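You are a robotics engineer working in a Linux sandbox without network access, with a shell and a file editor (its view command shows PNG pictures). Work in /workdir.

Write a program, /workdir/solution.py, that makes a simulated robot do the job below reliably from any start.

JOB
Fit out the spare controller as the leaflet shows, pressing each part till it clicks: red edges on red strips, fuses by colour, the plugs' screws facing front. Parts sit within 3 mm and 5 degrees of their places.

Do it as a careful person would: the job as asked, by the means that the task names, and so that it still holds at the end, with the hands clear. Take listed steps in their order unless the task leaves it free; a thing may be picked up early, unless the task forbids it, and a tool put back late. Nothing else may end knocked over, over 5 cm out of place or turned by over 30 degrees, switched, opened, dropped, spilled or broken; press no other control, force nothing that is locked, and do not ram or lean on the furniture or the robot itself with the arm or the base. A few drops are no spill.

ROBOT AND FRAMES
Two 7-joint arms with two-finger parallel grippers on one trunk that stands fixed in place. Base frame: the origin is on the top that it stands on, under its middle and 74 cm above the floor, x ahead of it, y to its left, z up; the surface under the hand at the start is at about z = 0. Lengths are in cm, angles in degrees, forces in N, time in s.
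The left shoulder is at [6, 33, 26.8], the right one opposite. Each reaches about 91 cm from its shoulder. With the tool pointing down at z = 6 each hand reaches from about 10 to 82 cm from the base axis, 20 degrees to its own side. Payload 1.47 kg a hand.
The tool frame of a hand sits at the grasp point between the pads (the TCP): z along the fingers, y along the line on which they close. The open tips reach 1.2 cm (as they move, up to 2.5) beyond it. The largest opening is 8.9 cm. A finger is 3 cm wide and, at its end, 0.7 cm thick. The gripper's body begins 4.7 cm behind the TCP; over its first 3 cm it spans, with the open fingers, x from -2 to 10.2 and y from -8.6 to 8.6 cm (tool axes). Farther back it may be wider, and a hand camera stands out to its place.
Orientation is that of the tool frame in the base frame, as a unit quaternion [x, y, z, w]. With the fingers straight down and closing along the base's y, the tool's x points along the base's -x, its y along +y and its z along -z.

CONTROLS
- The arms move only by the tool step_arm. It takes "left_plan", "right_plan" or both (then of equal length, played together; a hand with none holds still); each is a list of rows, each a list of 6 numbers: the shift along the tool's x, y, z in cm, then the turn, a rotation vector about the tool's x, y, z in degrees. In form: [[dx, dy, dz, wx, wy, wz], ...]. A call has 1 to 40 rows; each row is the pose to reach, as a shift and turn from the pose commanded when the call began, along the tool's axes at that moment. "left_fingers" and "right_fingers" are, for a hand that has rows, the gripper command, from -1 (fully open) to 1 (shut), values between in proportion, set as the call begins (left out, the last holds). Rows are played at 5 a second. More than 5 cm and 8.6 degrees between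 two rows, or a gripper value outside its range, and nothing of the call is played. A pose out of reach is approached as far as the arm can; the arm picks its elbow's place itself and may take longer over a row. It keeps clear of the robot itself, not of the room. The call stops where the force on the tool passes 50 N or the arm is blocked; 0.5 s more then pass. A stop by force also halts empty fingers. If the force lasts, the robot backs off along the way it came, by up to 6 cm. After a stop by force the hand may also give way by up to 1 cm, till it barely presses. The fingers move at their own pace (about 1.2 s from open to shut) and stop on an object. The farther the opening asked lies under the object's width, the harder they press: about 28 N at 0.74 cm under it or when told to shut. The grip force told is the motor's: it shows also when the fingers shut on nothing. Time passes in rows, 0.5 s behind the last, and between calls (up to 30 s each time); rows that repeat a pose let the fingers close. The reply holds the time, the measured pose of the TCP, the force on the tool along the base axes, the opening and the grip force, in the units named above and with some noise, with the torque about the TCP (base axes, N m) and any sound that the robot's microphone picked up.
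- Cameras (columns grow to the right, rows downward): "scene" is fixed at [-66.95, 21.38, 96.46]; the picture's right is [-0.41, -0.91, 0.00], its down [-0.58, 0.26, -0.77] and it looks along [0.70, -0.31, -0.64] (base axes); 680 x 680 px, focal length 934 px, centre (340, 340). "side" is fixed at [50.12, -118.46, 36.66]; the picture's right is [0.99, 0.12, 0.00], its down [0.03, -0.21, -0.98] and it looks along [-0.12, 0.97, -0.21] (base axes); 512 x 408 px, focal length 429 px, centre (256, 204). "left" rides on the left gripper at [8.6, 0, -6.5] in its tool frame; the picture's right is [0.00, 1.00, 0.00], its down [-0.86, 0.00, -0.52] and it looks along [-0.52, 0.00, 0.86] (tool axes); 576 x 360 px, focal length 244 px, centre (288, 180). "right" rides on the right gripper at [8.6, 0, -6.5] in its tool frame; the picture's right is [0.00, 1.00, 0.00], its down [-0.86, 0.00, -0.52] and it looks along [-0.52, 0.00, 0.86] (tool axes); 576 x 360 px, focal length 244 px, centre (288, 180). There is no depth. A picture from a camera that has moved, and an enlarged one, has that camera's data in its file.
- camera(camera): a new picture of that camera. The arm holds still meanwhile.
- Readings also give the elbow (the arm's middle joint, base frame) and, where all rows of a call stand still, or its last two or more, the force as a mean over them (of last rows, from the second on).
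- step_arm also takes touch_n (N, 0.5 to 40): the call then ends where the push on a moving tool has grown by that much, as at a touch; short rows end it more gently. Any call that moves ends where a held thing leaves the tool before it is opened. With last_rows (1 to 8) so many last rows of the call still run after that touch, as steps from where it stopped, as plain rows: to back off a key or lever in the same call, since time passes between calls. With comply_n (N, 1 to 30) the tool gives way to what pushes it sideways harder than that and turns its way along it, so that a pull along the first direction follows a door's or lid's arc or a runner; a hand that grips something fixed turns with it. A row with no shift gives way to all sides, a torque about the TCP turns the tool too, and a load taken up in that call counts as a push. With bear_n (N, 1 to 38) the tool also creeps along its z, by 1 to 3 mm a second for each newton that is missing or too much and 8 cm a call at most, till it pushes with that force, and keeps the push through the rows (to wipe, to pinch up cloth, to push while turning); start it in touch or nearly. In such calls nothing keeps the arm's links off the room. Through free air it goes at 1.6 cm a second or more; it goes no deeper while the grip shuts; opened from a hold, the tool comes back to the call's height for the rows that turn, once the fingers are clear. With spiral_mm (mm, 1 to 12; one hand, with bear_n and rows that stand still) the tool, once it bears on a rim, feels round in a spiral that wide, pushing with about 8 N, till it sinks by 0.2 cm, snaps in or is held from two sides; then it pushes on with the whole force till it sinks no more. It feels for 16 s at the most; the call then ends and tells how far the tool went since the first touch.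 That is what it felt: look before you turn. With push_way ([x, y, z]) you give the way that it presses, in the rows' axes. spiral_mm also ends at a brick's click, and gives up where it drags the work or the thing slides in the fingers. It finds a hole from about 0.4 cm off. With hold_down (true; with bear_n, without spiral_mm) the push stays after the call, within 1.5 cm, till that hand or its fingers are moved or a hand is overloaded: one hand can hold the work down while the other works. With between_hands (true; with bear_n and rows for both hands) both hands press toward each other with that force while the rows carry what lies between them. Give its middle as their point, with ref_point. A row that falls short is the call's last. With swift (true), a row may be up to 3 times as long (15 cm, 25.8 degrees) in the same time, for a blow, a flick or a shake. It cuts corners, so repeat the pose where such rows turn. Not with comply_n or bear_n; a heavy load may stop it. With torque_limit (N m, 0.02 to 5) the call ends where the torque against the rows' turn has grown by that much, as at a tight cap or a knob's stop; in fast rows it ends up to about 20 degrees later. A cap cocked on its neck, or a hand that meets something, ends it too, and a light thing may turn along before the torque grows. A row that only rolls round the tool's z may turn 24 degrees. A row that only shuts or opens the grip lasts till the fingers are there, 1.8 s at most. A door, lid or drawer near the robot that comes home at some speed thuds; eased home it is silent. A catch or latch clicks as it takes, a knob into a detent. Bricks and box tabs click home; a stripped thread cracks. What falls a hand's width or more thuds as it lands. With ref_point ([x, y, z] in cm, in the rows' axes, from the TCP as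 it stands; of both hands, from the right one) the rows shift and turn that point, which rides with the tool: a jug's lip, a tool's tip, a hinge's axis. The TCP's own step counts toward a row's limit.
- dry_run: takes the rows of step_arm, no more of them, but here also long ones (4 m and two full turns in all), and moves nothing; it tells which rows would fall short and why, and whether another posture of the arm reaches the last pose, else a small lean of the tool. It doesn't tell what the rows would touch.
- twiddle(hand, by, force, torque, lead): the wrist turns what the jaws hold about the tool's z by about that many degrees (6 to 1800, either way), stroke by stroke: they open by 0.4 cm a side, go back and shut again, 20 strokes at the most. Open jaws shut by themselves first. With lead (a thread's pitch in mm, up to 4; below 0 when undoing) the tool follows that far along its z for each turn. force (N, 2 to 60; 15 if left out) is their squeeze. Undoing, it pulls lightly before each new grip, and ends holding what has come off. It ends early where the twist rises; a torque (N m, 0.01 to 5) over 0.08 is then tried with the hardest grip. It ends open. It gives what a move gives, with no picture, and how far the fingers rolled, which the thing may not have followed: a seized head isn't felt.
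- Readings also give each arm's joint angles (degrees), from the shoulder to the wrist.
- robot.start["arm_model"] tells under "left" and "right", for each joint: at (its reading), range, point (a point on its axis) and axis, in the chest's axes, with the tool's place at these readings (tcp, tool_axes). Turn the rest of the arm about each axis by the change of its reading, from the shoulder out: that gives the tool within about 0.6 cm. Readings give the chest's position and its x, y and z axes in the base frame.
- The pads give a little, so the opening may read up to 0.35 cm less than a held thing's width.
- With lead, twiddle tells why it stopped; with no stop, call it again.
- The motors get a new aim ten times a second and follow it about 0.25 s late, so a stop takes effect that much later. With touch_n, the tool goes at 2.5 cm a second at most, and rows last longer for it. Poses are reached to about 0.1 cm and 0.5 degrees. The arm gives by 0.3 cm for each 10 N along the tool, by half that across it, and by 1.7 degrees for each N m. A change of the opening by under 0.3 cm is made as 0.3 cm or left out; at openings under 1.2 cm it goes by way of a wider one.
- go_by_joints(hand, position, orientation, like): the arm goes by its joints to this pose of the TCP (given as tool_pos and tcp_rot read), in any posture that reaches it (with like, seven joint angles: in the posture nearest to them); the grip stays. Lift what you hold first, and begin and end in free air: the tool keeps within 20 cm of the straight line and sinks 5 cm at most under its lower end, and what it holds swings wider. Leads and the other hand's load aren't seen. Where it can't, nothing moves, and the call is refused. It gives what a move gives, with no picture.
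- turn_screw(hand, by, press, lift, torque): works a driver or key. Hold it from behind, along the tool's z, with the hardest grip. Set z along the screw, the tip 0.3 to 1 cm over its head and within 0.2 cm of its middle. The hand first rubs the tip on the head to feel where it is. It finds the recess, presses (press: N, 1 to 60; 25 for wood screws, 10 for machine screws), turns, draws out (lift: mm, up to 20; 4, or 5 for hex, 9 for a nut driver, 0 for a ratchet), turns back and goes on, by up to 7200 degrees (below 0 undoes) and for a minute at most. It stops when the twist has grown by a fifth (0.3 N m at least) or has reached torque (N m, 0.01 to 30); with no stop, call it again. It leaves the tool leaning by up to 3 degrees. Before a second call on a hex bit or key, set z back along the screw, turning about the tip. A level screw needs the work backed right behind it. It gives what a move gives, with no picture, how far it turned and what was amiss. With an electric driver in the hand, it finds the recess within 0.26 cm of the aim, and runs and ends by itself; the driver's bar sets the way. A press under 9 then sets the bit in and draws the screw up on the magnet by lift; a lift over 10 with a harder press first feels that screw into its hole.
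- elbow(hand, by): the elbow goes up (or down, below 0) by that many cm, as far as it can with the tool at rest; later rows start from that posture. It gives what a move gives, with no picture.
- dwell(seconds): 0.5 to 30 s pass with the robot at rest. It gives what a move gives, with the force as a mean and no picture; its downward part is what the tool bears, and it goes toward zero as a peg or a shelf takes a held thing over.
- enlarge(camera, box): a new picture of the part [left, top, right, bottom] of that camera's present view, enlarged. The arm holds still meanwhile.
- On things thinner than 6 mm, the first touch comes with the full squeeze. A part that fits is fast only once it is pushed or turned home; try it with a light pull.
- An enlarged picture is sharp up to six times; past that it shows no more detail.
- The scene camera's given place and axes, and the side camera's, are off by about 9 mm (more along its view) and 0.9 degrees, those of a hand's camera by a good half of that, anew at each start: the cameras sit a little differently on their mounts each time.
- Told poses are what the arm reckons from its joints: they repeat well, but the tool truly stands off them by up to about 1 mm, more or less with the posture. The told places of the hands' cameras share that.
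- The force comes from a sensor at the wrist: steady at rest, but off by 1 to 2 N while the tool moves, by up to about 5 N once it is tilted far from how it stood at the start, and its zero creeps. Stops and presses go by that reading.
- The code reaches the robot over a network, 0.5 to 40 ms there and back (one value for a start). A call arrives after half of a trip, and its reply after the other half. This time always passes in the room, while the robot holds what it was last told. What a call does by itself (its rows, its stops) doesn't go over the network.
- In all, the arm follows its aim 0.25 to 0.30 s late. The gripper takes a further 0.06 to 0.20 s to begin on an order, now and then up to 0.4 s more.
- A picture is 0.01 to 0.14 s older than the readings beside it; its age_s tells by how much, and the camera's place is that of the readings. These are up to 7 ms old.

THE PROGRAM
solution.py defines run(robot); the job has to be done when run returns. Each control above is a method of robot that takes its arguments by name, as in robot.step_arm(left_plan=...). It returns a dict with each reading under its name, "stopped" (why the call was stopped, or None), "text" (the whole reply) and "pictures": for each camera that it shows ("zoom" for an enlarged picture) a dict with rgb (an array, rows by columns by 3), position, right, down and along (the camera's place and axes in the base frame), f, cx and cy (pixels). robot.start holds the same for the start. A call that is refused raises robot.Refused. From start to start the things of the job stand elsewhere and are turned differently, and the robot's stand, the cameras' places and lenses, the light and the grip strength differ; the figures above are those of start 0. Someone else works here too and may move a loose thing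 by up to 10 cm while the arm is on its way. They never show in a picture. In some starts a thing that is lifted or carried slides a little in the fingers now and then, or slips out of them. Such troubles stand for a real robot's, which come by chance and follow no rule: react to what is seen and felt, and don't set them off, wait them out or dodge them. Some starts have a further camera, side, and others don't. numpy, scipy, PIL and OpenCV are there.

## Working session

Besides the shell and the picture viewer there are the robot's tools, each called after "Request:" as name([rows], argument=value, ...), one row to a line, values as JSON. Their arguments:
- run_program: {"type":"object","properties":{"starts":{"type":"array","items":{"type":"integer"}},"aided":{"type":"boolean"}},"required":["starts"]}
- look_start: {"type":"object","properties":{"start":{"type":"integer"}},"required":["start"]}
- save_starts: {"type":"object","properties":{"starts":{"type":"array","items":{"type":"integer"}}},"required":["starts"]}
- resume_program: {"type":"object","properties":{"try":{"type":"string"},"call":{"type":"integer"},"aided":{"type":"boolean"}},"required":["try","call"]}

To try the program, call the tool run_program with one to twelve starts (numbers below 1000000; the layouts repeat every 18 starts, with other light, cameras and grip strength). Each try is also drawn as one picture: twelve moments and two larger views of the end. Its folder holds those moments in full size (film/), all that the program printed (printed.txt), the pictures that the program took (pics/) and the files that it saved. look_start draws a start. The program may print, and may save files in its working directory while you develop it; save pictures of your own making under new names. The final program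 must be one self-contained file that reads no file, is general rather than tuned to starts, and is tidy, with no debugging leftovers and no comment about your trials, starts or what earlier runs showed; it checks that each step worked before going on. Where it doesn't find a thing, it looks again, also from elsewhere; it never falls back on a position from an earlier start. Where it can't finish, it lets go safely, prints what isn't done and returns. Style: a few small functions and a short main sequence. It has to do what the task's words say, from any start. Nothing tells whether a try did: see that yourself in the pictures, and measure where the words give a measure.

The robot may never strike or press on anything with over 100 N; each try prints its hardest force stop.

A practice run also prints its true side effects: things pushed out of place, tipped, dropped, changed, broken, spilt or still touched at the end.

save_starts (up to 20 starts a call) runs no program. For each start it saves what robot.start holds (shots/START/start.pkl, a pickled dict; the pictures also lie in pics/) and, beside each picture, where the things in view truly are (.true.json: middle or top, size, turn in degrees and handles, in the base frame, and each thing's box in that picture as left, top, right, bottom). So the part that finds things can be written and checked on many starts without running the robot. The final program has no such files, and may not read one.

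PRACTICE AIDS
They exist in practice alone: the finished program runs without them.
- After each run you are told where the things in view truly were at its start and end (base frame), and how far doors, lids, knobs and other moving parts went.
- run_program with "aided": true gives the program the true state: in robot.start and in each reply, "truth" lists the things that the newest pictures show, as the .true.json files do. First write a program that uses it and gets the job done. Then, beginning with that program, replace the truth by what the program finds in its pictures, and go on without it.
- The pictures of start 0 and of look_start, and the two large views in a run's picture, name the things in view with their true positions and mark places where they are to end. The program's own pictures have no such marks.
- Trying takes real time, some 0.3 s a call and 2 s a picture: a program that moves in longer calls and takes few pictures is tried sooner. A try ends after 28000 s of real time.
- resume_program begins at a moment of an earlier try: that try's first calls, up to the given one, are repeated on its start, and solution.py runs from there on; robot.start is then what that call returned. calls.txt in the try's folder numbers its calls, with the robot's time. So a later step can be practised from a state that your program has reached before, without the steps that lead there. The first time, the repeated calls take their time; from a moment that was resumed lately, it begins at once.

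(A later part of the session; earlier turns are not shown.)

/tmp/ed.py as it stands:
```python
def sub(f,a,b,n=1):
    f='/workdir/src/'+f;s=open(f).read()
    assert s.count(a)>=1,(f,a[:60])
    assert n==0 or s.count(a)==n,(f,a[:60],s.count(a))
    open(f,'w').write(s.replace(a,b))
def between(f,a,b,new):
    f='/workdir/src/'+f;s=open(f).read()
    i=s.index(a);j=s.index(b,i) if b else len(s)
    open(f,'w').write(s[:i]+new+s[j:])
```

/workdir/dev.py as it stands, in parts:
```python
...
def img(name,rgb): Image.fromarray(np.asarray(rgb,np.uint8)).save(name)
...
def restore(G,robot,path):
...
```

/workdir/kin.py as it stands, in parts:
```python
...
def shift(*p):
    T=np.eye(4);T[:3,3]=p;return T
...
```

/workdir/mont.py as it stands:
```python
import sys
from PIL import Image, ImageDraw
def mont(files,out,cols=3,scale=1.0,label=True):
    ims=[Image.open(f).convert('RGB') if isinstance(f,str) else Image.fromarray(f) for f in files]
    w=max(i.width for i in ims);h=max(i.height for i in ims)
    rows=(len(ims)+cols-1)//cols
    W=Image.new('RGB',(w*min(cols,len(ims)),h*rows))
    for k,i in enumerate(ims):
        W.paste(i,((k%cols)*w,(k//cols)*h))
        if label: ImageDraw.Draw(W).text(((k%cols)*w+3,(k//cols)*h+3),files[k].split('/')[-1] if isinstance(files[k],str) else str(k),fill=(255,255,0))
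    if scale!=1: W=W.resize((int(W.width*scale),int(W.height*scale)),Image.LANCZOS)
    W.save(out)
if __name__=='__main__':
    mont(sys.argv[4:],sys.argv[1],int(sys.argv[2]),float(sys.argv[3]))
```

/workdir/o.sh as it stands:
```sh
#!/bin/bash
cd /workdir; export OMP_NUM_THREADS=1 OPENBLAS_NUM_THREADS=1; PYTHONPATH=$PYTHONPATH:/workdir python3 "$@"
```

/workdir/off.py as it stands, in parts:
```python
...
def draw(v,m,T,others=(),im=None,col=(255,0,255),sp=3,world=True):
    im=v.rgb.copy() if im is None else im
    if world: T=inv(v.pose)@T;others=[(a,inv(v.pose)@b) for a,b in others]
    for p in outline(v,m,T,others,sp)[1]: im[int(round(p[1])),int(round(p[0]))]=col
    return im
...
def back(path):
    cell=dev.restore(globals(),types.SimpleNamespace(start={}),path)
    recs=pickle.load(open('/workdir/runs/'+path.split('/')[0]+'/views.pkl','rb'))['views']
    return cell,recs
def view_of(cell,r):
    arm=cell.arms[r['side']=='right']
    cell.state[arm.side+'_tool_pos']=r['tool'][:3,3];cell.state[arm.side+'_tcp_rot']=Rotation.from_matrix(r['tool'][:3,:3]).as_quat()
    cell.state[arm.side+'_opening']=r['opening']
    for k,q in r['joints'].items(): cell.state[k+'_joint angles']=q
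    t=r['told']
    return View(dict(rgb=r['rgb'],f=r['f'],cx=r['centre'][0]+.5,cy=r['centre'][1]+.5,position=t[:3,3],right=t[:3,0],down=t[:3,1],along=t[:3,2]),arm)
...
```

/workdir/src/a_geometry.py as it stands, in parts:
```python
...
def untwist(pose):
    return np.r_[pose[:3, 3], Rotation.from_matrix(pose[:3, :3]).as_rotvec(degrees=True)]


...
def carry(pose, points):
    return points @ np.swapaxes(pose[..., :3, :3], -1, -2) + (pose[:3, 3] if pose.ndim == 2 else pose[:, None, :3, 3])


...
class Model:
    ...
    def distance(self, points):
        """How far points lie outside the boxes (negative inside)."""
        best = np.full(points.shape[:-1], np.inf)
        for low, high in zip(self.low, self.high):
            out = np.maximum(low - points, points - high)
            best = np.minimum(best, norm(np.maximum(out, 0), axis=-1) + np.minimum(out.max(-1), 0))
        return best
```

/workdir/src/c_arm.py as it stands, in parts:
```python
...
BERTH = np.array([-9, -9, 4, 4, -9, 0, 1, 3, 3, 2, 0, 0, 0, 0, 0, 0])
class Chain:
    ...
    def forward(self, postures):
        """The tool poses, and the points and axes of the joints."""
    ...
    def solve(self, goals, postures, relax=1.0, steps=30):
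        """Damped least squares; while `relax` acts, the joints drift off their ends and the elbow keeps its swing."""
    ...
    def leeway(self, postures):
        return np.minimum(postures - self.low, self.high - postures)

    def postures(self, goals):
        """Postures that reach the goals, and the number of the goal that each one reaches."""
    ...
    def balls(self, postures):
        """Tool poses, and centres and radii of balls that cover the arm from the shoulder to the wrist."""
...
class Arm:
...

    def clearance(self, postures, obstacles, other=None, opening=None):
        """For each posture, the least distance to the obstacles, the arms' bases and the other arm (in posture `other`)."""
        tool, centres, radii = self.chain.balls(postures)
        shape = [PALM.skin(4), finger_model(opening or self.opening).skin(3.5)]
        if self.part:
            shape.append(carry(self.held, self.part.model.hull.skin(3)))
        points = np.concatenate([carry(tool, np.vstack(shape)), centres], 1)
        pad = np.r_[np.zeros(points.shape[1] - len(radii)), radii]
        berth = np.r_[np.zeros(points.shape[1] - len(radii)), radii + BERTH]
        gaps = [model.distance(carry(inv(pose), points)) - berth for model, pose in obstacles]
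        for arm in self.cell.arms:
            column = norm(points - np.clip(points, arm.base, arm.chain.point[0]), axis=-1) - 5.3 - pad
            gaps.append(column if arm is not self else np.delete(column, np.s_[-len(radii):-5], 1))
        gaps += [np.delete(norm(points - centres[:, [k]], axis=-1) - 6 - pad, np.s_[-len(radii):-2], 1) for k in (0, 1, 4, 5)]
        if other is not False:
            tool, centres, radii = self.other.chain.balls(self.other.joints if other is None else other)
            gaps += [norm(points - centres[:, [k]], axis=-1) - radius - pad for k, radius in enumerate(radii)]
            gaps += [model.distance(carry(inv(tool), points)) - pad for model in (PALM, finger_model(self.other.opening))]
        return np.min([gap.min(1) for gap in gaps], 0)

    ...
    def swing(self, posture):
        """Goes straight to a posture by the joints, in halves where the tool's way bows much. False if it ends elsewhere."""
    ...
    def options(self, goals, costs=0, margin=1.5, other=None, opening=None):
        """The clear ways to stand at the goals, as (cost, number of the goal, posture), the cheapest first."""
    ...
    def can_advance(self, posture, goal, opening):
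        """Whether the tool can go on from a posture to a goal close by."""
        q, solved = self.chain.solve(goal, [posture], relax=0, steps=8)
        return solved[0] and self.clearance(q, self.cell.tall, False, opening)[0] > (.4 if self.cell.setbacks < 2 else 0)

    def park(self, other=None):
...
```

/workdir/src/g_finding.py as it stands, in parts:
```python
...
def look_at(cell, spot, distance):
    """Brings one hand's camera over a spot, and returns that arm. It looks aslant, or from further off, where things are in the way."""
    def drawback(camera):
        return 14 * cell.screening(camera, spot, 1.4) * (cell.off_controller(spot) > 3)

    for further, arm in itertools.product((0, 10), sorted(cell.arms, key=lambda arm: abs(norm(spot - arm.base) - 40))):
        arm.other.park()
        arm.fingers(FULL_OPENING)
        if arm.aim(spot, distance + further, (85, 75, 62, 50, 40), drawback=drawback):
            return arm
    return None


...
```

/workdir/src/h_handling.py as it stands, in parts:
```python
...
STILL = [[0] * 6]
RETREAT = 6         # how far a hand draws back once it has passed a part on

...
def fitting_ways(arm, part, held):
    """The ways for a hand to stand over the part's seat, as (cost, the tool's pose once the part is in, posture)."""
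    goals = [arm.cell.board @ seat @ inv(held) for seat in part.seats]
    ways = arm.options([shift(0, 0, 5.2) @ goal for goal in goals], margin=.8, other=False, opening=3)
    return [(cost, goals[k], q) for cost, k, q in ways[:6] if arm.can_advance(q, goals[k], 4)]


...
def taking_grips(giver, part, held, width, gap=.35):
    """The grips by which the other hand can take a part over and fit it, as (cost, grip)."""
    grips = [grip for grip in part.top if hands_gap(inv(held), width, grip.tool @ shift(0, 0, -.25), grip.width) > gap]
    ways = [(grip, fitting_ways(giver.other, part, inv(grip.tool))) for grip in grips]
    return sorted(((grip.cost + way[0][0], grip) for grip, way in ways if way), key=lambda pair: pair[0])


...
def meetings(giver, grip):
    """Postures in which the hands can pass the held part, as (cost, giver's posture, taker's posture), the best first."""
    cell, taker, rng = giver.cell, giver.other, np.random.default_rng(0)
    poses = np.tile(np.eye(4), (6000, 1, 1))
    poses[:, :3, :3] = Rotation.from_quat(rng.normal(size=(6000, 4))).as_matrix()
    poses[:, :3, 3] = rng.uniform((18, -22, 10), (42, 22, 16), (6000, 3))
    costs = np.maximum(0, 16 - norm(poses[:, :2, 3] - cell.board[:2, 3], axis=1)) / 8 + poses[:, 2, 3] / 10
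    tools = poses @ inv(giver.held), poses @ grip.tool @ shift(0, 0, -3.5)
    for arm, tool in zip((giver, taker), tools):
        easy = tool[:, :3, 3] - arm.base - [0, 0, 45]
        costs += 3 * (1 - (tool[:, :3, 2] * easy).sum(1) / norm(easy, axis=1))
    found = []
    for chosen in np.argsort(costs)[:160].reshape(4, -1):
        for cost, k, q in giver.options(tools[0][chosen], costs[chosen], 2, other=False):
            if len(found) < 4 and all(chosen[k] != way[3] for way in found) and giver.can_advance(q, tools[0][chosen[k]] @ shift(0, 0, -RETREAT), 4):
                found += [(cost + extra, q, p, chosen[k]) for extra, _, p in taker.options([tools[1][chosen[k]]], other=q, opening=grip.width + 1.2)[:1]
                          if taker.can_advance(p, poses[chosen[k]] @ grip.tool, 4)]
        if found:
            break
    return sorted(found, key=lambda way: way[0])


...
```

View /workdir/v/m.png

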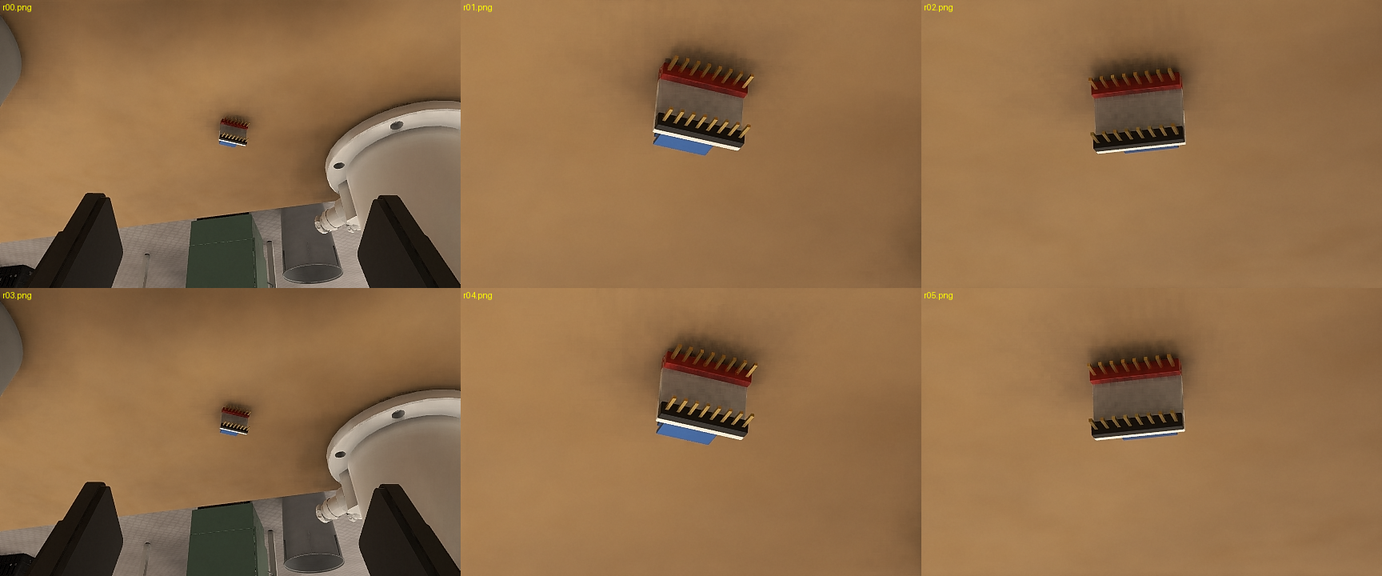

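```bash
cd /workdir && cat > /tmp/e9.py <<'EOF'
import sys;sys.path.insert(0,'/workdir')
from ed import *
sub('g_finding.py','''    for further, arm in itertools.product((0, 10), sorted(cell.arms, key=lambda arm: abs(norm(spot - arm.base) - 40))):
''','''    arms = sorted(cell.arms, key=lambda arm: abs(norm(spot - arm.base) - 40) + 10 * cell.setbacks * cell.random.random())
    for (further, lowest), arm in itertools.product(((0, 50), (10, 40)), arms):
''')
sub('g_finding.py','(85, 75, 62, 50, 40), drawback','(85, 75, 62, lowest), drawback')
EOF
python3 /tmp/e9.py
cat > t8.py <<'EOF'
from off import *
import off,time
dev.P=lambda *a:None
cell,recs=back('063_start75/ck01')
view_of(cell,recs[40])
arm=cell.arms[0];print(arm.chain.low,arm.chain.high)
qb=np.array([82.1,-46.1,-45.4,165.8,123.2,-3.1,6.2])
T=arm.chain.forward(qb)[0][0]
goal=T@shift(0,0,4.3)
Q,_=arm.chain.postures([goal])
for q in Q:
    print('meet',q.round(),arm.clearance([q],cell.tall,False,4).round(1))
    p=q
    for d in (2,4.3,6):
        p1,ok=arm.chain.solve(goal@shift(0,0,-d),[q],relax=0,steps=8)
        print('   ',d,p1[0].round(),ok,arm.clearance(p1,cell.tall,False,4).round(1),norm(arm.chain.balls(p1)[1][0,2:4]-arm.chain.balls(q)[1][0,2:4],axis=1).round(1))
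EOF
./o.sh t8.py
```

```text
[-175.  -75. -175.   -3. -175.  -95. -175.] [175. 118. 175. 181. 175. 178. 175.]
meet [ 44. -22.  -4. 166. 121.  26.  24.] [3.8]
    2 [ 44. -29.  -6. 169. 114.  24.  30.] [ True] [4.3] [3.5 3.7]
    4.3 [ 45. -38.  -8. 174. 102.  21.  41.] [ True] [3.4] [8.1 8.6]
    6 [ 46. -46. -10. 178.  89.  19.  53.] [ True] [1.5] [12.  12.9]
meet [  9. -26.  31. 168. 119.  38.  34.] [3.8]
    2 [ 11. -33.  28. 172. 112.  40.  41.] [ True] [4.3] [3.3 3.8]
    4.3 [ 12. -42.  24. 175. 104.  41.  48.] [ True] [2.6] [7.1 8.5]
    6 [ 13. -48.  20. 178.  96.  43.  54.] [ True] [1.3] [10.  12.2]
meet [-38.   8.  49. 172. -57. -47. 165.] [3.8]
    2 [-42.   1.  48. 172. -67. -50. 174.] [False] [3.9] [2.6 3.7]
    4.3 [-46.  -6.  47. 172. -77. -54. 182.] [False] [3.2] [5.5 7.7]
    6 [-49. -11.  46. 172. -83. -58. 187.] [False] [2.6] [ 7.4 10.4]
meet [-82.  37. 113. 157. 153.   4. -31.] [-4.8]
    2 [-87.  41. 118. 158. 153.  -0. -33.] [ True] [-5.] [3. 3.]
    4.3 [-93.  47. 121. 159. 153.  -6. -34.] [ True] [-5.1] [6.5 6.4]
    6 [-97.  51. 124. 160. 154. -10. -35.] [ True] [-5.] [9.  8.9]
meet [ 87. -30. -50. 161. 134.  10.  -2.] [-0.6]
    2 [ 85. -37. -49. 163. 132.   4.  -2.] [ True] [-2.2] [4. 4.]
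    4.3 [ 84. -46. -48. 164. 130.  -4.  -2.] [ True] [-4.] [9.  8.8]
    6 [ 83. -54. -48. 165. 128. -11.  -2.] [ True] [-5.4] [12.8 12.4]
meet [ 102.  -52.  -91.  157. -152.    4. -113.] [-9.2]
    2 [  95.  -49.  -87.  159. -150.   -0. -113.] [ True] [-7.5] [2.9 3.1]
    4.3 [  87.  -47.  -82.  160. -149.   -6. -114.] [ True] [-5.1] [6.4 6.7]
    6 [  80.  -46.  -77.  161. -148.  -10. -115.] [ True] [-3.1] [8.9 9.4]
```

```bash
cd /workdir && cat > /tmp/e10.py <<'EOF'
import sys;sys.path.insert(0,'/workdir')
from ed import *
sub('c_arm.py','''    def clearance(self, postures, obstacles, other=None, opening=None):
''','''    def clearance(self, postures, obstacles, other=None, opening=None, sway=1):
''')
sub('c_arm.py','radii + BERTH]','radii + BERTH * sway]')
sub('c_arm.py','''        """Whether the tool can go on from a posture to a goal close by."""
        q, solved = self.chain.solve(goal, [posture], relax=0, steps=8)
        return solved[0] and self.clearance(q, self.cell.tall, False, opening)[0] > (.4 if self.cell.setbacks < 2 else 0)
''','''        """Whether the tool can go on from a posture to a goal close by. The more the arm is folded, the further its elbow may swing."""
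        q, solved = self.chain.solve(goal, [posture], relax=0, steps=8)
        sway = np.clip((max(posture[3], q[0, 3]) - 155) / 5, 1, 4)
        return solved[0] and self.clearance(q, self.cell.tall, False, opening, sway)[0] > (.4 if self.cell.setbacks < 2 else 0)
''')
sub('h_handling.py','RETREAT = 6         # how','RETREAT = 4.5       # how')
EOF
python3 /tmp/e10.py
cat > t7.py <<'EOF'
from off import *
import off,os,time
dev.P=lambda *a:None
seen={}
for d in sorted(glob.glob('runs/0[56]*_start*/ck00.pkl')):
    n=d.split('/')[1]
    if os.path.exists('runs/%s/field.npy'%n) and n[:3] in('059','063','058'): seen[int(n.split('start')[1])%18]=n
for lay in map(int,sys.argv[1:]):
    n=seen[lay]
    cell=dev.restore(off.__dict__,types.SimpleNamespace(start={}),n+'/ck00')
    cell.state['left_joint angles']=[-15,-42,0,100,0,120,0];cell.state['right_joint angles']=[-15,-42,0,100,0,120,0]
    print('layout',lay,n,untwist(cell.board).round(0))
    print('   fit',[''.join(str(min(9,len(fitting_ways(arm,p,inv(p.top[0].tool)))+len(fitting_ways(arm,p,inv(p.top[1].tool))))) for p in cell.parts) for arm in cell.arms])
    for arm in cell.arms:
        out=[]
        for k,gs in ((0,(1,2,3,4,6,8,11,12)),(6,(1,2,8)),(7,(1,2,4)),(9,(1,3,8))):
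            part=cell.parts[k]
            for g in gs:
                grip=part.low[g];arm.part,arm.held=part,inv(grip.tool);cell.state[arm.side+'_opening']=grip.width
                tg=taking_grips(arm,part,arm.held,grip.width)
                if not tg: out.append('-');continue
                m=next((m for m in (meetings(arm,t) for _,t in tg) if m),None)
                if not m: out.append('NONE');continue
                _,q,p,c=m[0];t=arm.chain.forward(q)[0][0]
                q1=arm.chain.solve(t@shift(0,0,-RETREAT),[q],relax=0,steps=8)[0]
                cs=arm.chain.balls(q1)[1][0,2:4]
                out.append('%.0f/%.0f/z%.0f'%(q1[0,3],(cell.tall[1][0].distance(carry(inv(cell.board),cs))-7).min(),(t@arm.held)[2,3]))
        arm.part=None
        print('   ',arm.side,' '.join(out),flush=True)
EOF
./o.sh t7.py 3 0 7 > /tmp/a.txt & ./o.sh t7.py 12 1 14 > /tmp/b.txt; wait; cat /tmp/a.txt /tmp/b.txt
```

```text
layout 3 063_start75 [ 36. -24.   0.  -0.   0. -45.]
   fit ['88888449088899', '99999999999999']
    left 153/13/z10 153/13/z15 179/17/z11 171/14/z10 153/13/z10 164/11/z11 170/13/z11 159/13/z11 169/13/z11 168/10/z13 168/11/z11 153/12/z10 169/12/z12 153/12/z10 170/13/z11 147/13/z13 167/11/z11
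    right 171/64/z10 172/67/z11 148/38/z10 148/51/z11 168/46/z11 178/67/z15 165/64/z13 162/61/z13 165/63/z11 162/61/z13 157/58/z12 164/60/z11 150/39/z10 172/66/z10 165/62/z11 157/62/z13 158/59/z12
layout 0 063_start72 [ 29. -17.   0.  -0.   0. -45.]
   fit ['99988999999899', '99999999999999']
    left 165/11/z13 163/16/z13 167/13/z13 167/15/z11 156/9/z13 163/12/z11 162/11/z15 161/11/z15 162/11/z15 161/11/z15 168/11/z11 167/11/z13 169/13/z12 158/10/z13 162/11/z15 147/13/z13 167/11/z11
    right 138/47/z11 172/65/z11 144/50/z11 148/49/z11 152/41/z11 144/50/z11 165/62/z13 162/59/z13 147/51/z10 166/53/z15 157/56/z12 164/58/z11 150/37/z10 152/42/z11 146/50/z10 157/60/z13 158/57/z12
layout 7 058_start61 [ 18.  -3.   0.  -0.   0. -90.]
   fit ['99999669999999', '99999669999999']
    left 165/42/z13 171/51/z13 174/39/z11 152/35/z13 157/39/z15 164/47/z13 162/42/z15 161/42/z15 162/42/z15 161/42/z15 168/48/z11 167/43/z13 174/39/z11 156/39/z15 163/42/z15 147/39/z13 167/48/z11
    right 138/33/z11 157/41/z15 144/35/z11 148/34/z11 152/25/z11 144/35/z11 158/47/z10 171/39/z14 165/43/z13 172/40/z14 168/53/z12 137/33/z11 166/44/z15 152/27/z11 166/43/z13 157/43/z13 168/54/z12
layout 12 059_start66 [ 33. -21.  -0.  -0.   0. -45.]
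   fit ['98888889998899', '99999999999999']
    left 153/14/z10 160/11/z15 164/11/z13 161/15/z13 153/14/z10 164/11/z13 162/11/z15 161/12/z15 162/11/z15 161/12/z15 168/11/z11 153/14/z10 173/15/z11 153/14/z10 162/11/z15 147/14/z13 167/11/z11
    right 167/58/z10 172/65/z11 148/36/z10 148/49/z11 168/44/z11 165/56/z14 165/62/z13 162/58/z13 147/50/z10 166/53/z15 157/56/z12 164/58/z11 150/37/z10 162/43/z10 146/49/z10 157/60/z13 158/57/z12
layout 1 063_start73 [ 28. -13.   0.  -0.   0. -90.]
   fit ['99999998899899', '99999999899999']
    left 153/46/z13 163/48/z13 174/44/z11 143/43/z11 153/46/z13 151/46/z11 162/48/z15 161/48/z15 162/48/z15 161/48/z15 158/48/z14 153/46/z13 174/44/z11 153/46/z13 163/49/z15 170/48/z10 158/48/z14
    right 158/52/z10 167/37/z12 144/44/z11 112/30/z12 158/52/z10 144/44/z11 165/54/z13 162/55/z13 165/54/z13 162/55/z13 162/57/z13 154/49/z15 144/44/z11 159/52/z10 166/55/z13 157/53/z13 162/57/z13
layout 14 059_start68 [ 22. -10.   0.  -0.   0. -45.]
   fit ['99999999999899', '99999999999999']
    left 164/15/z13 138/14/z15 167/13/z13 152/13/z13 154/14/z14 141/14/z13 161/14/z10 127/15/z11 172/16/z11 126/16/z11 167/13/z14 160/22/z12 157/14/z13 160/17/z13 160/14/z10 147/14/z13 168/13/z14
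    right 170/65/z12 170/61/z12 174/61/z11 158/46/z11 170/65/z12 173/61/z11 170/57/z14 171/50/z14 147/50/z10 172/51/z14 152/56/z11 171/65/z12 174/62/z11 171/65/z12 146/49/z10 174/41/z13 159/55/z15
```

```bash
cd /workdir && sed -n '/===== 3-pole/,/===== 4-pole/p' runs/063_start75/dbg.txt | grep -v -e "  guess" -e "hardest press.*N'\]$" -e "^   \[o" -e ELBOW | cut -c1-170 | head -120
```

```text
===== 3-pole plug t=1181.6 cpu 328
inspect right [ 33.  -38.3   1. ] 4-pole plug quality 0.77 t=1198 False
inspect right [ 50.6 -15.7   1. ] 6-pole plug quality 0.78 t=1234 False
inspect right [ 42.9 -45.1   1. ] 3-pole plug quality 0.67 t=1269 False
ways ['1.1 r top 1.4', '2.1 r top 1.4', '2.3 r top 1.4', '3.1 r top 1.4']
hover right [-0.01  0.02  0.    0.08  0.24 -0.33] share 0.70 tilt 1
grasp 1.52 1.524 19.1 [0.2 0.  0.1]
   ~ step_arm #722 t=1314.4 ['hardest press of base, trunk or arm so far: 60 N', 'stopped in row 6 (right hand): the held thing left the tool; the commanded pose is now t
TROUBLE 3-pole plug the 3-pole plug slipped out of the fingers t=1314
strays [] []
inspect right [ 33.  -38.3   1. ] 4-pole plug quality 0.78 t=1327 False
inspect right [ 43.  -46.5   1. ] 3-pole plug quality 0.82 t=1364 False
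ways ['2.8 r low 1.4', '3.4 r low 1.4']
hover right [-0.   -0.    0.01  0.19 -0.12 -0.03] share 0.70 tilt 1
grasp 1.52 1.524 18.0 [0.1 0.2 0.8]
   CARRY right [ 43. -45.  10.] [ 57. -37.  18.] top 18 now [ 57. -38.  18.] dq 34
   CARRY right [ 57. -38.  18.] [ 53. -15.  13.] top 18 now [ 53. -15.  13.] dq 49
   CARRY right [ 53. -15.  13.] [33.  2. 13.] top 13 now [33.  2. 13.] dq 51
track [[0.14, 0.02, 0.13, -0.11, 1.92, -0.12], [0.0, -0.0, 0.0, -0.0, 0.0, -0.0], [-0.1, 0.02, 0.08, 0.0, -0.0, -0.0]] [0.565 0.677]
facing 3-pole plug 2 False 0.473
take 1.52 1.524 [-1.7  0.8 -0.1] [ 0.7 -0.8 -0.2] [0. 0. 0. 0. 0. 0.]
   CARRY left [33.  7. 15.] [19.  5. 16.] top 16 now [19.  5. 16.] dq 47
   CARRY left [19.  5. 16.] [ 36. -17.  11.] top 17 now [ 36. -17.  11.] dq 84
track [[-0.2, -0.03, 0.15, -0.82, -0.41, -0.02], [-0.0, -0.0, 0.0, -0.0, -0.0, -0.0]] [0.632]
facing 3-pole plug 1 False 0.062
   ~ step_arm #769 t=1436.7 ['hardest press of base, trunk or arm so far: 60 N', 'stopped in row 3 (left hand): the held thing left the tool; the commanded pose is now th
TROUBLE 3-pole plug the 3-pole plug slipped out of the fingers t=1437
strays [[35.9, -16.5, 2.2]] [2.9]
stray [ 36.9 -17.8   2.7  29.8 -88.7 -95.3] quality 0.36
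ways ['2.7 r low 1.4', '2.8 l low 1.4', '3.7 r low 1.4', '4.9 l low 1.4']
hover right [ 0.12 -0.02 -0.04 -0.37 -0.97 -0.19] share 0.25 tilt 16
TROUBLE 3-pole plug the 3-pole plug is no longer where it was t=1487
strays [[35.9, -16.5, 2.2]] [3.]
stray [ 36.5 -16.2   3.1 108.9 -46.5 -28. ] quality 0.32
inspect right [ 33.1 -38.3   1. ] 4-pole plug quality 0.83 t=1536 False
inspect right [ 50.6 -15.7   1. ] 6-pole plug quality 0.76 t=1574 False
TROUBLE 3-pole plug the 3-pole plug is nowhere to be found t=1665
strays [[35.9, -16.4, 2.2]] [2.8]
stray [  36.7  -17.4    2.    27.   -77.4 -100.2] quality 0.38
ways []
ways ['2.8 r loose 1.4', '3.0 l loose 1.4', '3.1 r loose 1.4', '3.1 r loose 1.4']
hover right [ 0.08 -0.07  0.13  0.24  0.49  0.18] share 0.40 tilt 4
grasp 1.52 1.8853620713507748 19.8 [-0.6 -1.8  0.4]
TROUBLE 3-pole plug the 3-pole plug is caught t=1722
strays [[35.9, -16.5, 2.2]] [3.]
stray [ 36.3 -16.6   3.6 157.1 -50.7 -34.3] quality 0.29
inspect right [ 33.1 -38.3   1. ] 4-pole plug quality 0.68 t=1771 False
inspect right [ 50.6 -15.7   1. ] 6-pole plug quality 0.76 t=1808 False
TROUBLE 3-pole plug the 3-pole plug is nowhere to be found t=1906
strays [[35.9, -16.5, 2.2]] [2.9]
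stray [ 36.7 -17.2   1.4  24.9 -79.8 -97.8] quality 0.38
ways []
ways ['4.1 r loose 1.4', '4.2 r loose 1.4', '4.2 r loose 1.4', '4.3 r loose 1.4']
hover right [ 0.18 -0.05 -0.01  0.12  0.18 -0.11] share 0.12 tilt 14
TROUBLE 3-pole plug the 3-pole plug is no longer where it was t=1962
strays [[35.8, -16.4, 2.2]] [3.4]
stray [ 35.3 -15.8   1.8  82.9  34.5  37.1] quality 0.31
inspect right [ 33.1 -38.3   1. ] 4-pole plug quality 0.85 t=2011 False
inspect right [ 50.6 -15.8   1. ] 6-pole plug quality 0.81 t=2048 False
TROUBLE 3-pole plug the 3-pole plug is nowhere to be found t=2143
strays [[35.9, -16.5, 2.2]] [2.9]
stray [  36.9  -17.6    2.6   44.9  -86.1 -111.9] quality 0.41
ways ['3.8 l low 1.4', '4.0 r low 1.4', '5.4 l low 1.4', '6.4 r low 1.4']
hover left [ 0.02  0.02 -0.11 -0.02 -0.79 -0.44] share 0.33 tilt 14
grasp 1.33 1.524 23.3 [-3.7 -1.1  2.3]
   CARRY left [ 38. -20.  12.] [26.  7. 14.] top 15 now [26.  7. 14.] dq 100
track [[0.16, 0.09, 0.09, -0.01, -0.88, 0.17], [-0.0, -0.0, 0.0, 0.0, 0.0, -0.0], [0.07, 0.1, 0.05, -0.0, -0.01, 0.0]] [0.31  0.493]
facing 3-pole plug 2 False 0.273
take 1.33 1.524 [ 0.6 -1.3  0. ] [-1.4  0.9  0.5] [-0.  -0.  -0.1  0.   0.   0. ]
   CARRY right [23.  3. 14.] [36. -9. 13.] top 15 now [ 36. -10.  14.] dq 72
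   CARRY right [ 36. -10.  13.] [ 36. -17.  11.] top 13 now [ 36. -17.  11.] dq 72
track [[-0.09, 0.03, -0.02, -0.02, -0.8, 0.01], [-0.0, 0.0, -0.0, -0.0, -0.0, 0.0]] [0.195]
TROUBLE 3-pole plug the 3-pole plug isn't where it should be in the fingers t=2226
   CARRY right [ 36. -17.  11.] [24.  3. 11.] top 11 now [24.  3. 11.] dq 42
put down [24.  3.  0.] 0 49
strays [] []
inspect right [ 33.  -38.3   1. ] 4-pole plug quality 0.72 t=2253 False
inspect right [ 50.7 -15.7   1. ] 6-pole plug quality 0.70 t=2289 False
inspect right [24.2  3.3  1. ] 3-pole plug quality 0.74 t=2324 False
ways ['4.8 l low 1.4', '5.2 l low 1.4', '5.2 r low 1.4', '5.2 r low 1.4']
hover left [ 0.    0.02 -0.04  0.21 -0.13 -0.24] share 0.76 tilt 1
grasp 1.29 1.3 21.9 [-1.4  0.1  0.4]
   CARRY left [24.  2. 10.] [31. -2. 11.] top 12 now [31. -2. 11.] dq 140
track [[-0.04, 0.09, -0.07, 0.57, 0.72, 0.42], [-0.0, 0.0, -0.0, 0.0, 0.0, -0.0], [0.03, 0.02, 0.08, -0.01, -0.01, 0.01]] [0.551 0.688]
facing 3-pole plug 2 False 0.146
take 1.52 1.524 [ 0.3 -1.1  0.1] [-1.6  1.1  0.6] [0. 0. 0. 0. 0. 0.]
   CARRY right [29. -6. 12.] [ 39. -15.  13.] top 14 now [ 39. -15.  13.] dq 86
   CARRY right [ 39. -15.  13.] [ 36. -17.  10.] top 13 now [ 36. -17.  10.] dq 86
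track [[-0.16, -0.02, 0.13, 0.41, 0.33, -0.02], [-0.0, -0.0, 0.0, 0.0, 0.0, -0.0]] [0.457]
facing 3-pole plug 1 False 0.052
watch True hidden 0.00 own 0.00 bearing -0
track [[0.15, -0.03, -0.06, -0.4, 1.79, 0.09], [-0.02, 0.02, -0.02, 0.03, 0.07, 0.01], [0.04, -0.04, -0.02, 0.08, -0.14, -0.01]] [0.459 0.773 0.559 0.744]
facing 3-pole plug 2 True 0.141
track [[-0.0, 0.01, -0.03, 0.52, 0.46, 0.15], [-0.02, 0.0, 0.01, 0.06, 0.05, -0.01], [0.04, -0.04, -0.02, 0.07, -0.13, -0.0]] [0.417 0.779 0.451 0.726]
facing 3-pole plug 2 True 0.027
lined [ 0.04  0.01  0.99  0.   -0.2  -0.11] rim 0.78 seat [-5.6   5.    1.32]
  bear 5 0 {} [-5.59  4.97  1.46] [-0.7 -0.3  3.7] t=2425
  bear 15 0 {} [-5.59  4.98  1.43] [-0.4 -0.4 14.8] t=2427
  bear 20 0 {} [-5.6   5.01  1.33] [ 0.1 -0.8 20.2] t=2429
  bear 20 0 {} [-5.6   5.01  1.33] [ 0.1 -1.  20.2] t=2431
  bear 2 0 {} [-5.59  5.    1.33] [ 2.5  2.2 -0.6] t=2433
track [[0.0, -0.01, -0.02, 0.38, -0.16, 0.02], [-0.01, 0.01, -0.01, 0.01, 0.05, 0.0], [0.03, -0.04, -0.03, 0.06, -0.12, -0.01]] [0.631 0.711 0.714 0.798]
seated [ 0.01 -0.    0.02  0.16 -0.38 -0.04] proud 0.03 True
FITTED 3-pole plug True t=2436
===== 4-pole plug t=2435.8 cpu 1761
```

```bash
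cd /workdir && cat > /tmp/e11.py <<'EOF'
import sys;sys.path.insert(0,'/workdir')
from ed import *
sub('c_arm.py','''The more the arm is folded, the further its elbow may swing."""''','''The nearer a joint is to its end, the further the elbow may swing."""''')
sub('c_arm.py','''        sway = np.clip((max(posture[3], q[0, 3]) - 155) / 5, 1, 4)
''','''        sway = np.interp(self.chain.leeway(np.vstack([posture, q])).min(), (7, 9, 20), (6, 2.5, 1))
''')
sub('h_handling.py','''        for cost, k, q in giver.options(tools[0][chosen], costs[chosen], 2, other=False):
''','''        ways = [(cost + max(0, q[3] - 152) / 15, k, q) for cost, k, q in giver.options(tools[0][chosen], costs[chosen], 2, other=False)]
        for cost, k, q in sorted(ways, key=lambda way: way[0]):
''')
EOF
python3 /tmp/e11.py
./o.sh t7.py 3 0 > /tmp/a.txt &
cat > t8.py <<'EOF'
from off import *
import off,time
cell,recs=back('063_start75/ck09')
L=[r for r in recs if r.get('part')=='3-pole plug' and (r['tag']=='part' and norm(np.array(r['spot'][:2])-[35.9,-16.5])<2 or r['tag']=='hover' and norm(r['pose'][:2,3]-[36,-17])<3)]
pickle.dump(L,open('/tmp/p75.pkl','wb'))
fs=[]
for k,r in enumerate(L[:12]):
    im=r['rgb']
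    if 'pose' in r: im=draw(view_of(cell,r),cell.parts[9].model,r['pose'])
    dev.img('v/r%02d.png'%k,im);fs.append('v/r%02d.png'%k)
open('/tmp/fs','w').write(' '.join(fs))
EOF
./o.sh t8.py; python3 mont.py v/m.png 4 0.8 $(cat /tmp/fs); wait; cat /tmp/a.txt
```

```text
layout 3 063_start75 [ 36. -24.   0.  -0.   0. -45.]
   fit ['88888448088899', '99999999999999']
    left 153/13/z10 153/13/z15 163/11/z11 171/16/z10 153/13/z10 151/14/z11 138/13/z11 159/13/z11 161/10/z11 158/13/z11 159/11/z12 153/12/z10 162/11/z11 153/12/z10 170/13/z11 147/13/z13 159/11/z12
    right 171/64/z10 172/67/z11 148/38/z10 148/51/z11 164/41/z11 160/64/z12 165/64/z13 162/61/z13 165/64/z13 162/61/z13 157/58/z12 137/48/z11 150/39/z10 152/45/z11 166/64/z13 157/62/z13 157/62/z13
layout 0 063_start72 [ 29. -17.   0.  -0.   0. -45.]
   fit ['99988999999899', '99999749999999']
    left 153/13/z10 170/11/z12 163/12/z11 167/15/z11 156/9/z13 163/12/z11 162/11/z15 161/11/z15 162/11/z15 161/11/z15 159/11/z12 153/13/z10 162/12/z11 153/13/z10 162/11/z15 147/13/z13 159/11/z12
    right 153/56/z15 157/56/z15 144/50/z11 148/49/z11 149/51/z15 144/50/z11 165/62/z13 162/59/z13 147/51/z10 166/53/z15 157/56/z12 154/56/z15 150/37/z10 154/56/z15 146/50/z10 157/60/z13 157/60/z13
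```

View /workdir/v/m.png

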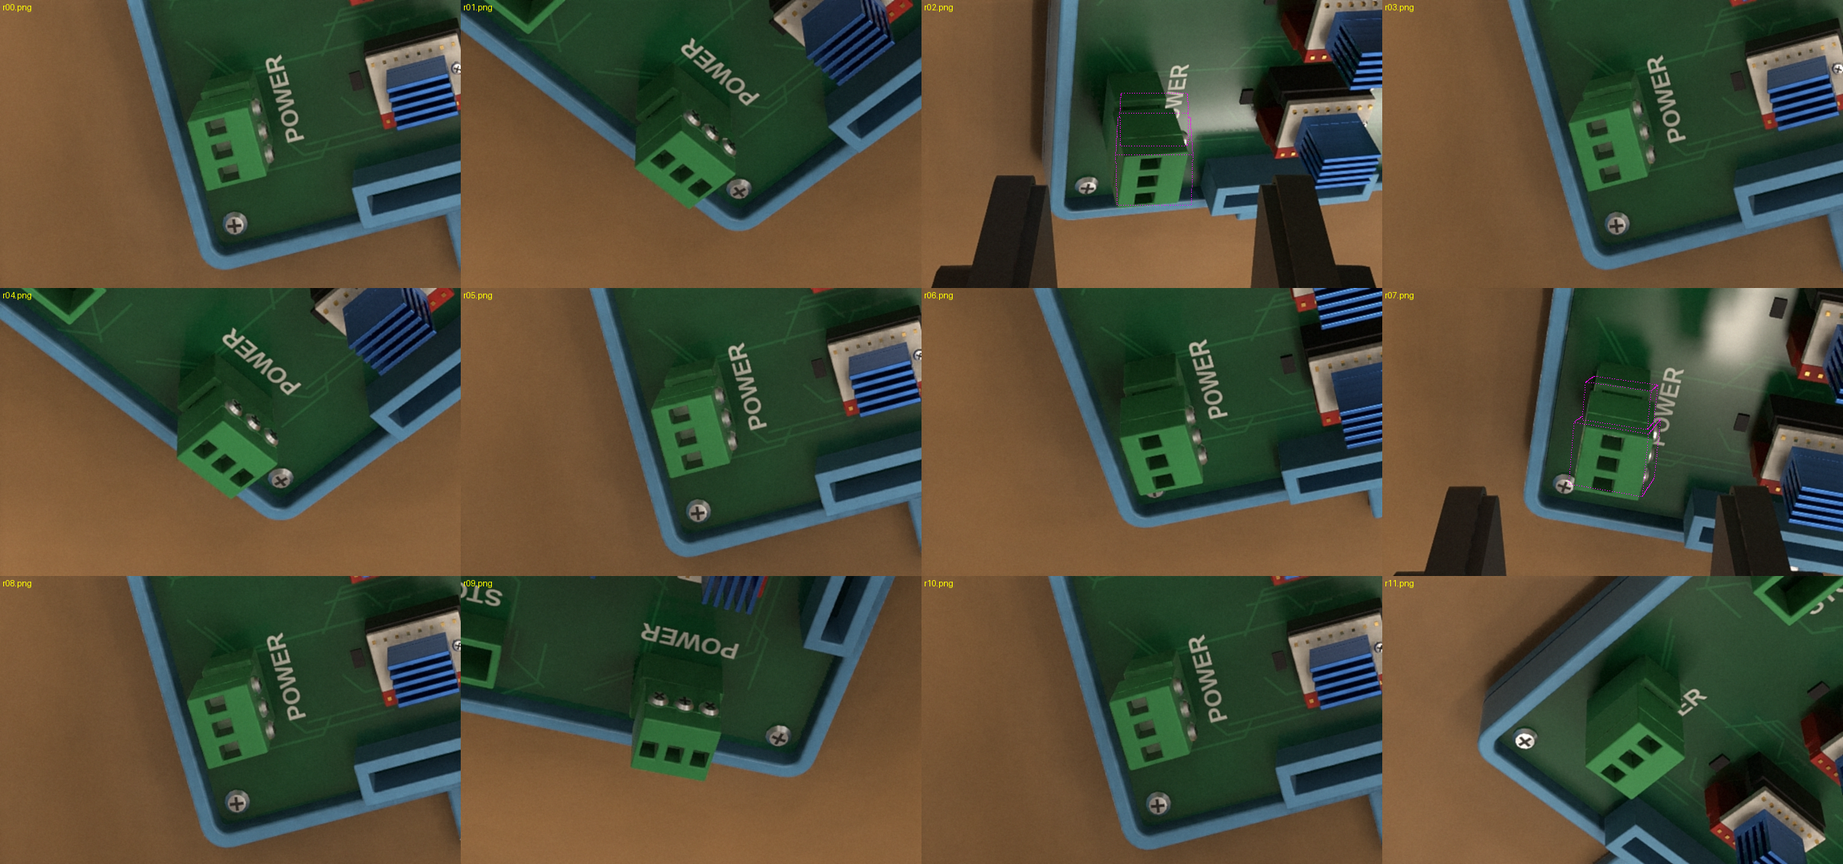

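```bash
cd /workdir; ls; wc -l src/*; cat build.py; cat ed.py; cat brief.sh
```

```text
__pycache__
ba.py
brief.sh
build.py
cal005.npy
cal005b.npy
calchk.py
ck.py
dev.py
drops.py
ed.py
eng.py
exp
grasp_stats.py
kin.py
lib.py
mfit.py
mfit2.py
mfit3.py
mont.py
o.sh
off.py
ortho.py
pf.py
pics
plan.py
rec.py
rec2.py
runs
shots
show.sh
solution.py
src
start0
summ.py
summ2.py
t.py
t1.py
t2.py
t3.py
t4.py
t5.py
t6.py
t7.py
t8.py
t9.py
truths.py
v
why.py
  123 src/a_geometry.py
   93 src/b_models.py
   77 src/b_parts.py
  277 src/c_arm.py
  267 src/d_vision.py
   71 src/e_cell.py
  141 src/f_survey.py
  166 src/g_finding.py
  325 src/h_handling.py
  190 src/i_fitting.py
 1730 total
import sys,glob,re
# python3 build.py [final] [extra files]
args=sys.argv[1:]
final='final' in args
extra=[a for a in args if a!='final']
files=sorted(glob.glob('/workdir/src/*.py'))+extra
text='\n\n\n'.join(open(f).read().strip('\n') for f in files)+'\n'
if final:
    text=''.join(l for l in text.splitlines(True) if not l.rstrip().endswith('# dev'))
else:
    text=text.replace('from scipy.spatial.transform import Rotation\n','from scipy.spatial.transform import Rotation\nimport sys; sys.path.insert(0,"/workdir"); import dev\n',1)
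open('/workdir/solution.py','w').write(text)
compile(text,'solution.py','exec')
print(len(text.splitlines()),'lines')
def sub(f,a,b,n=1):
    f='/workdir/src/'+f;s=open(f).read()
    assert s.count(a)>=1,(f,a[:60])
    assert n==0 or s.count(a)==n,(f,a[:60],s.count(a))
    open(f,'w').write(s.replace(a,b))
def between(f,a,b,new):
    f='/workdir/src/'+f;s=open(f).read()
    i=s.index(a);j=s.index(b,i) if b else len(s)
    open(f,'w').write(s[:i]+new+s[j:])
#!/bin/bash
# brief.sh RUNPREFIX : one line per start + troubles
for d in /workdir/runs/$1_*; do echo "## $(basename $d) fitted $(grep -c '^FITTED.*True' $d/dbg.txt) spirals $(grep -c 'spiral_mm' $d/dbg.txt) putdowns $(grep -c '^put down' $d/dbg.txt)"; grep -e '^TROUBLE' -e BUMP -e '^FLIP' -e 'thud' -e 'left the tool' -e '^lookout' $d/dbg.txt | cut -c1-${W:-170} | uniq -w 60 | head -${N:-12}; grep -A12 Traceback $d/printed.txt | tail -6; done
```

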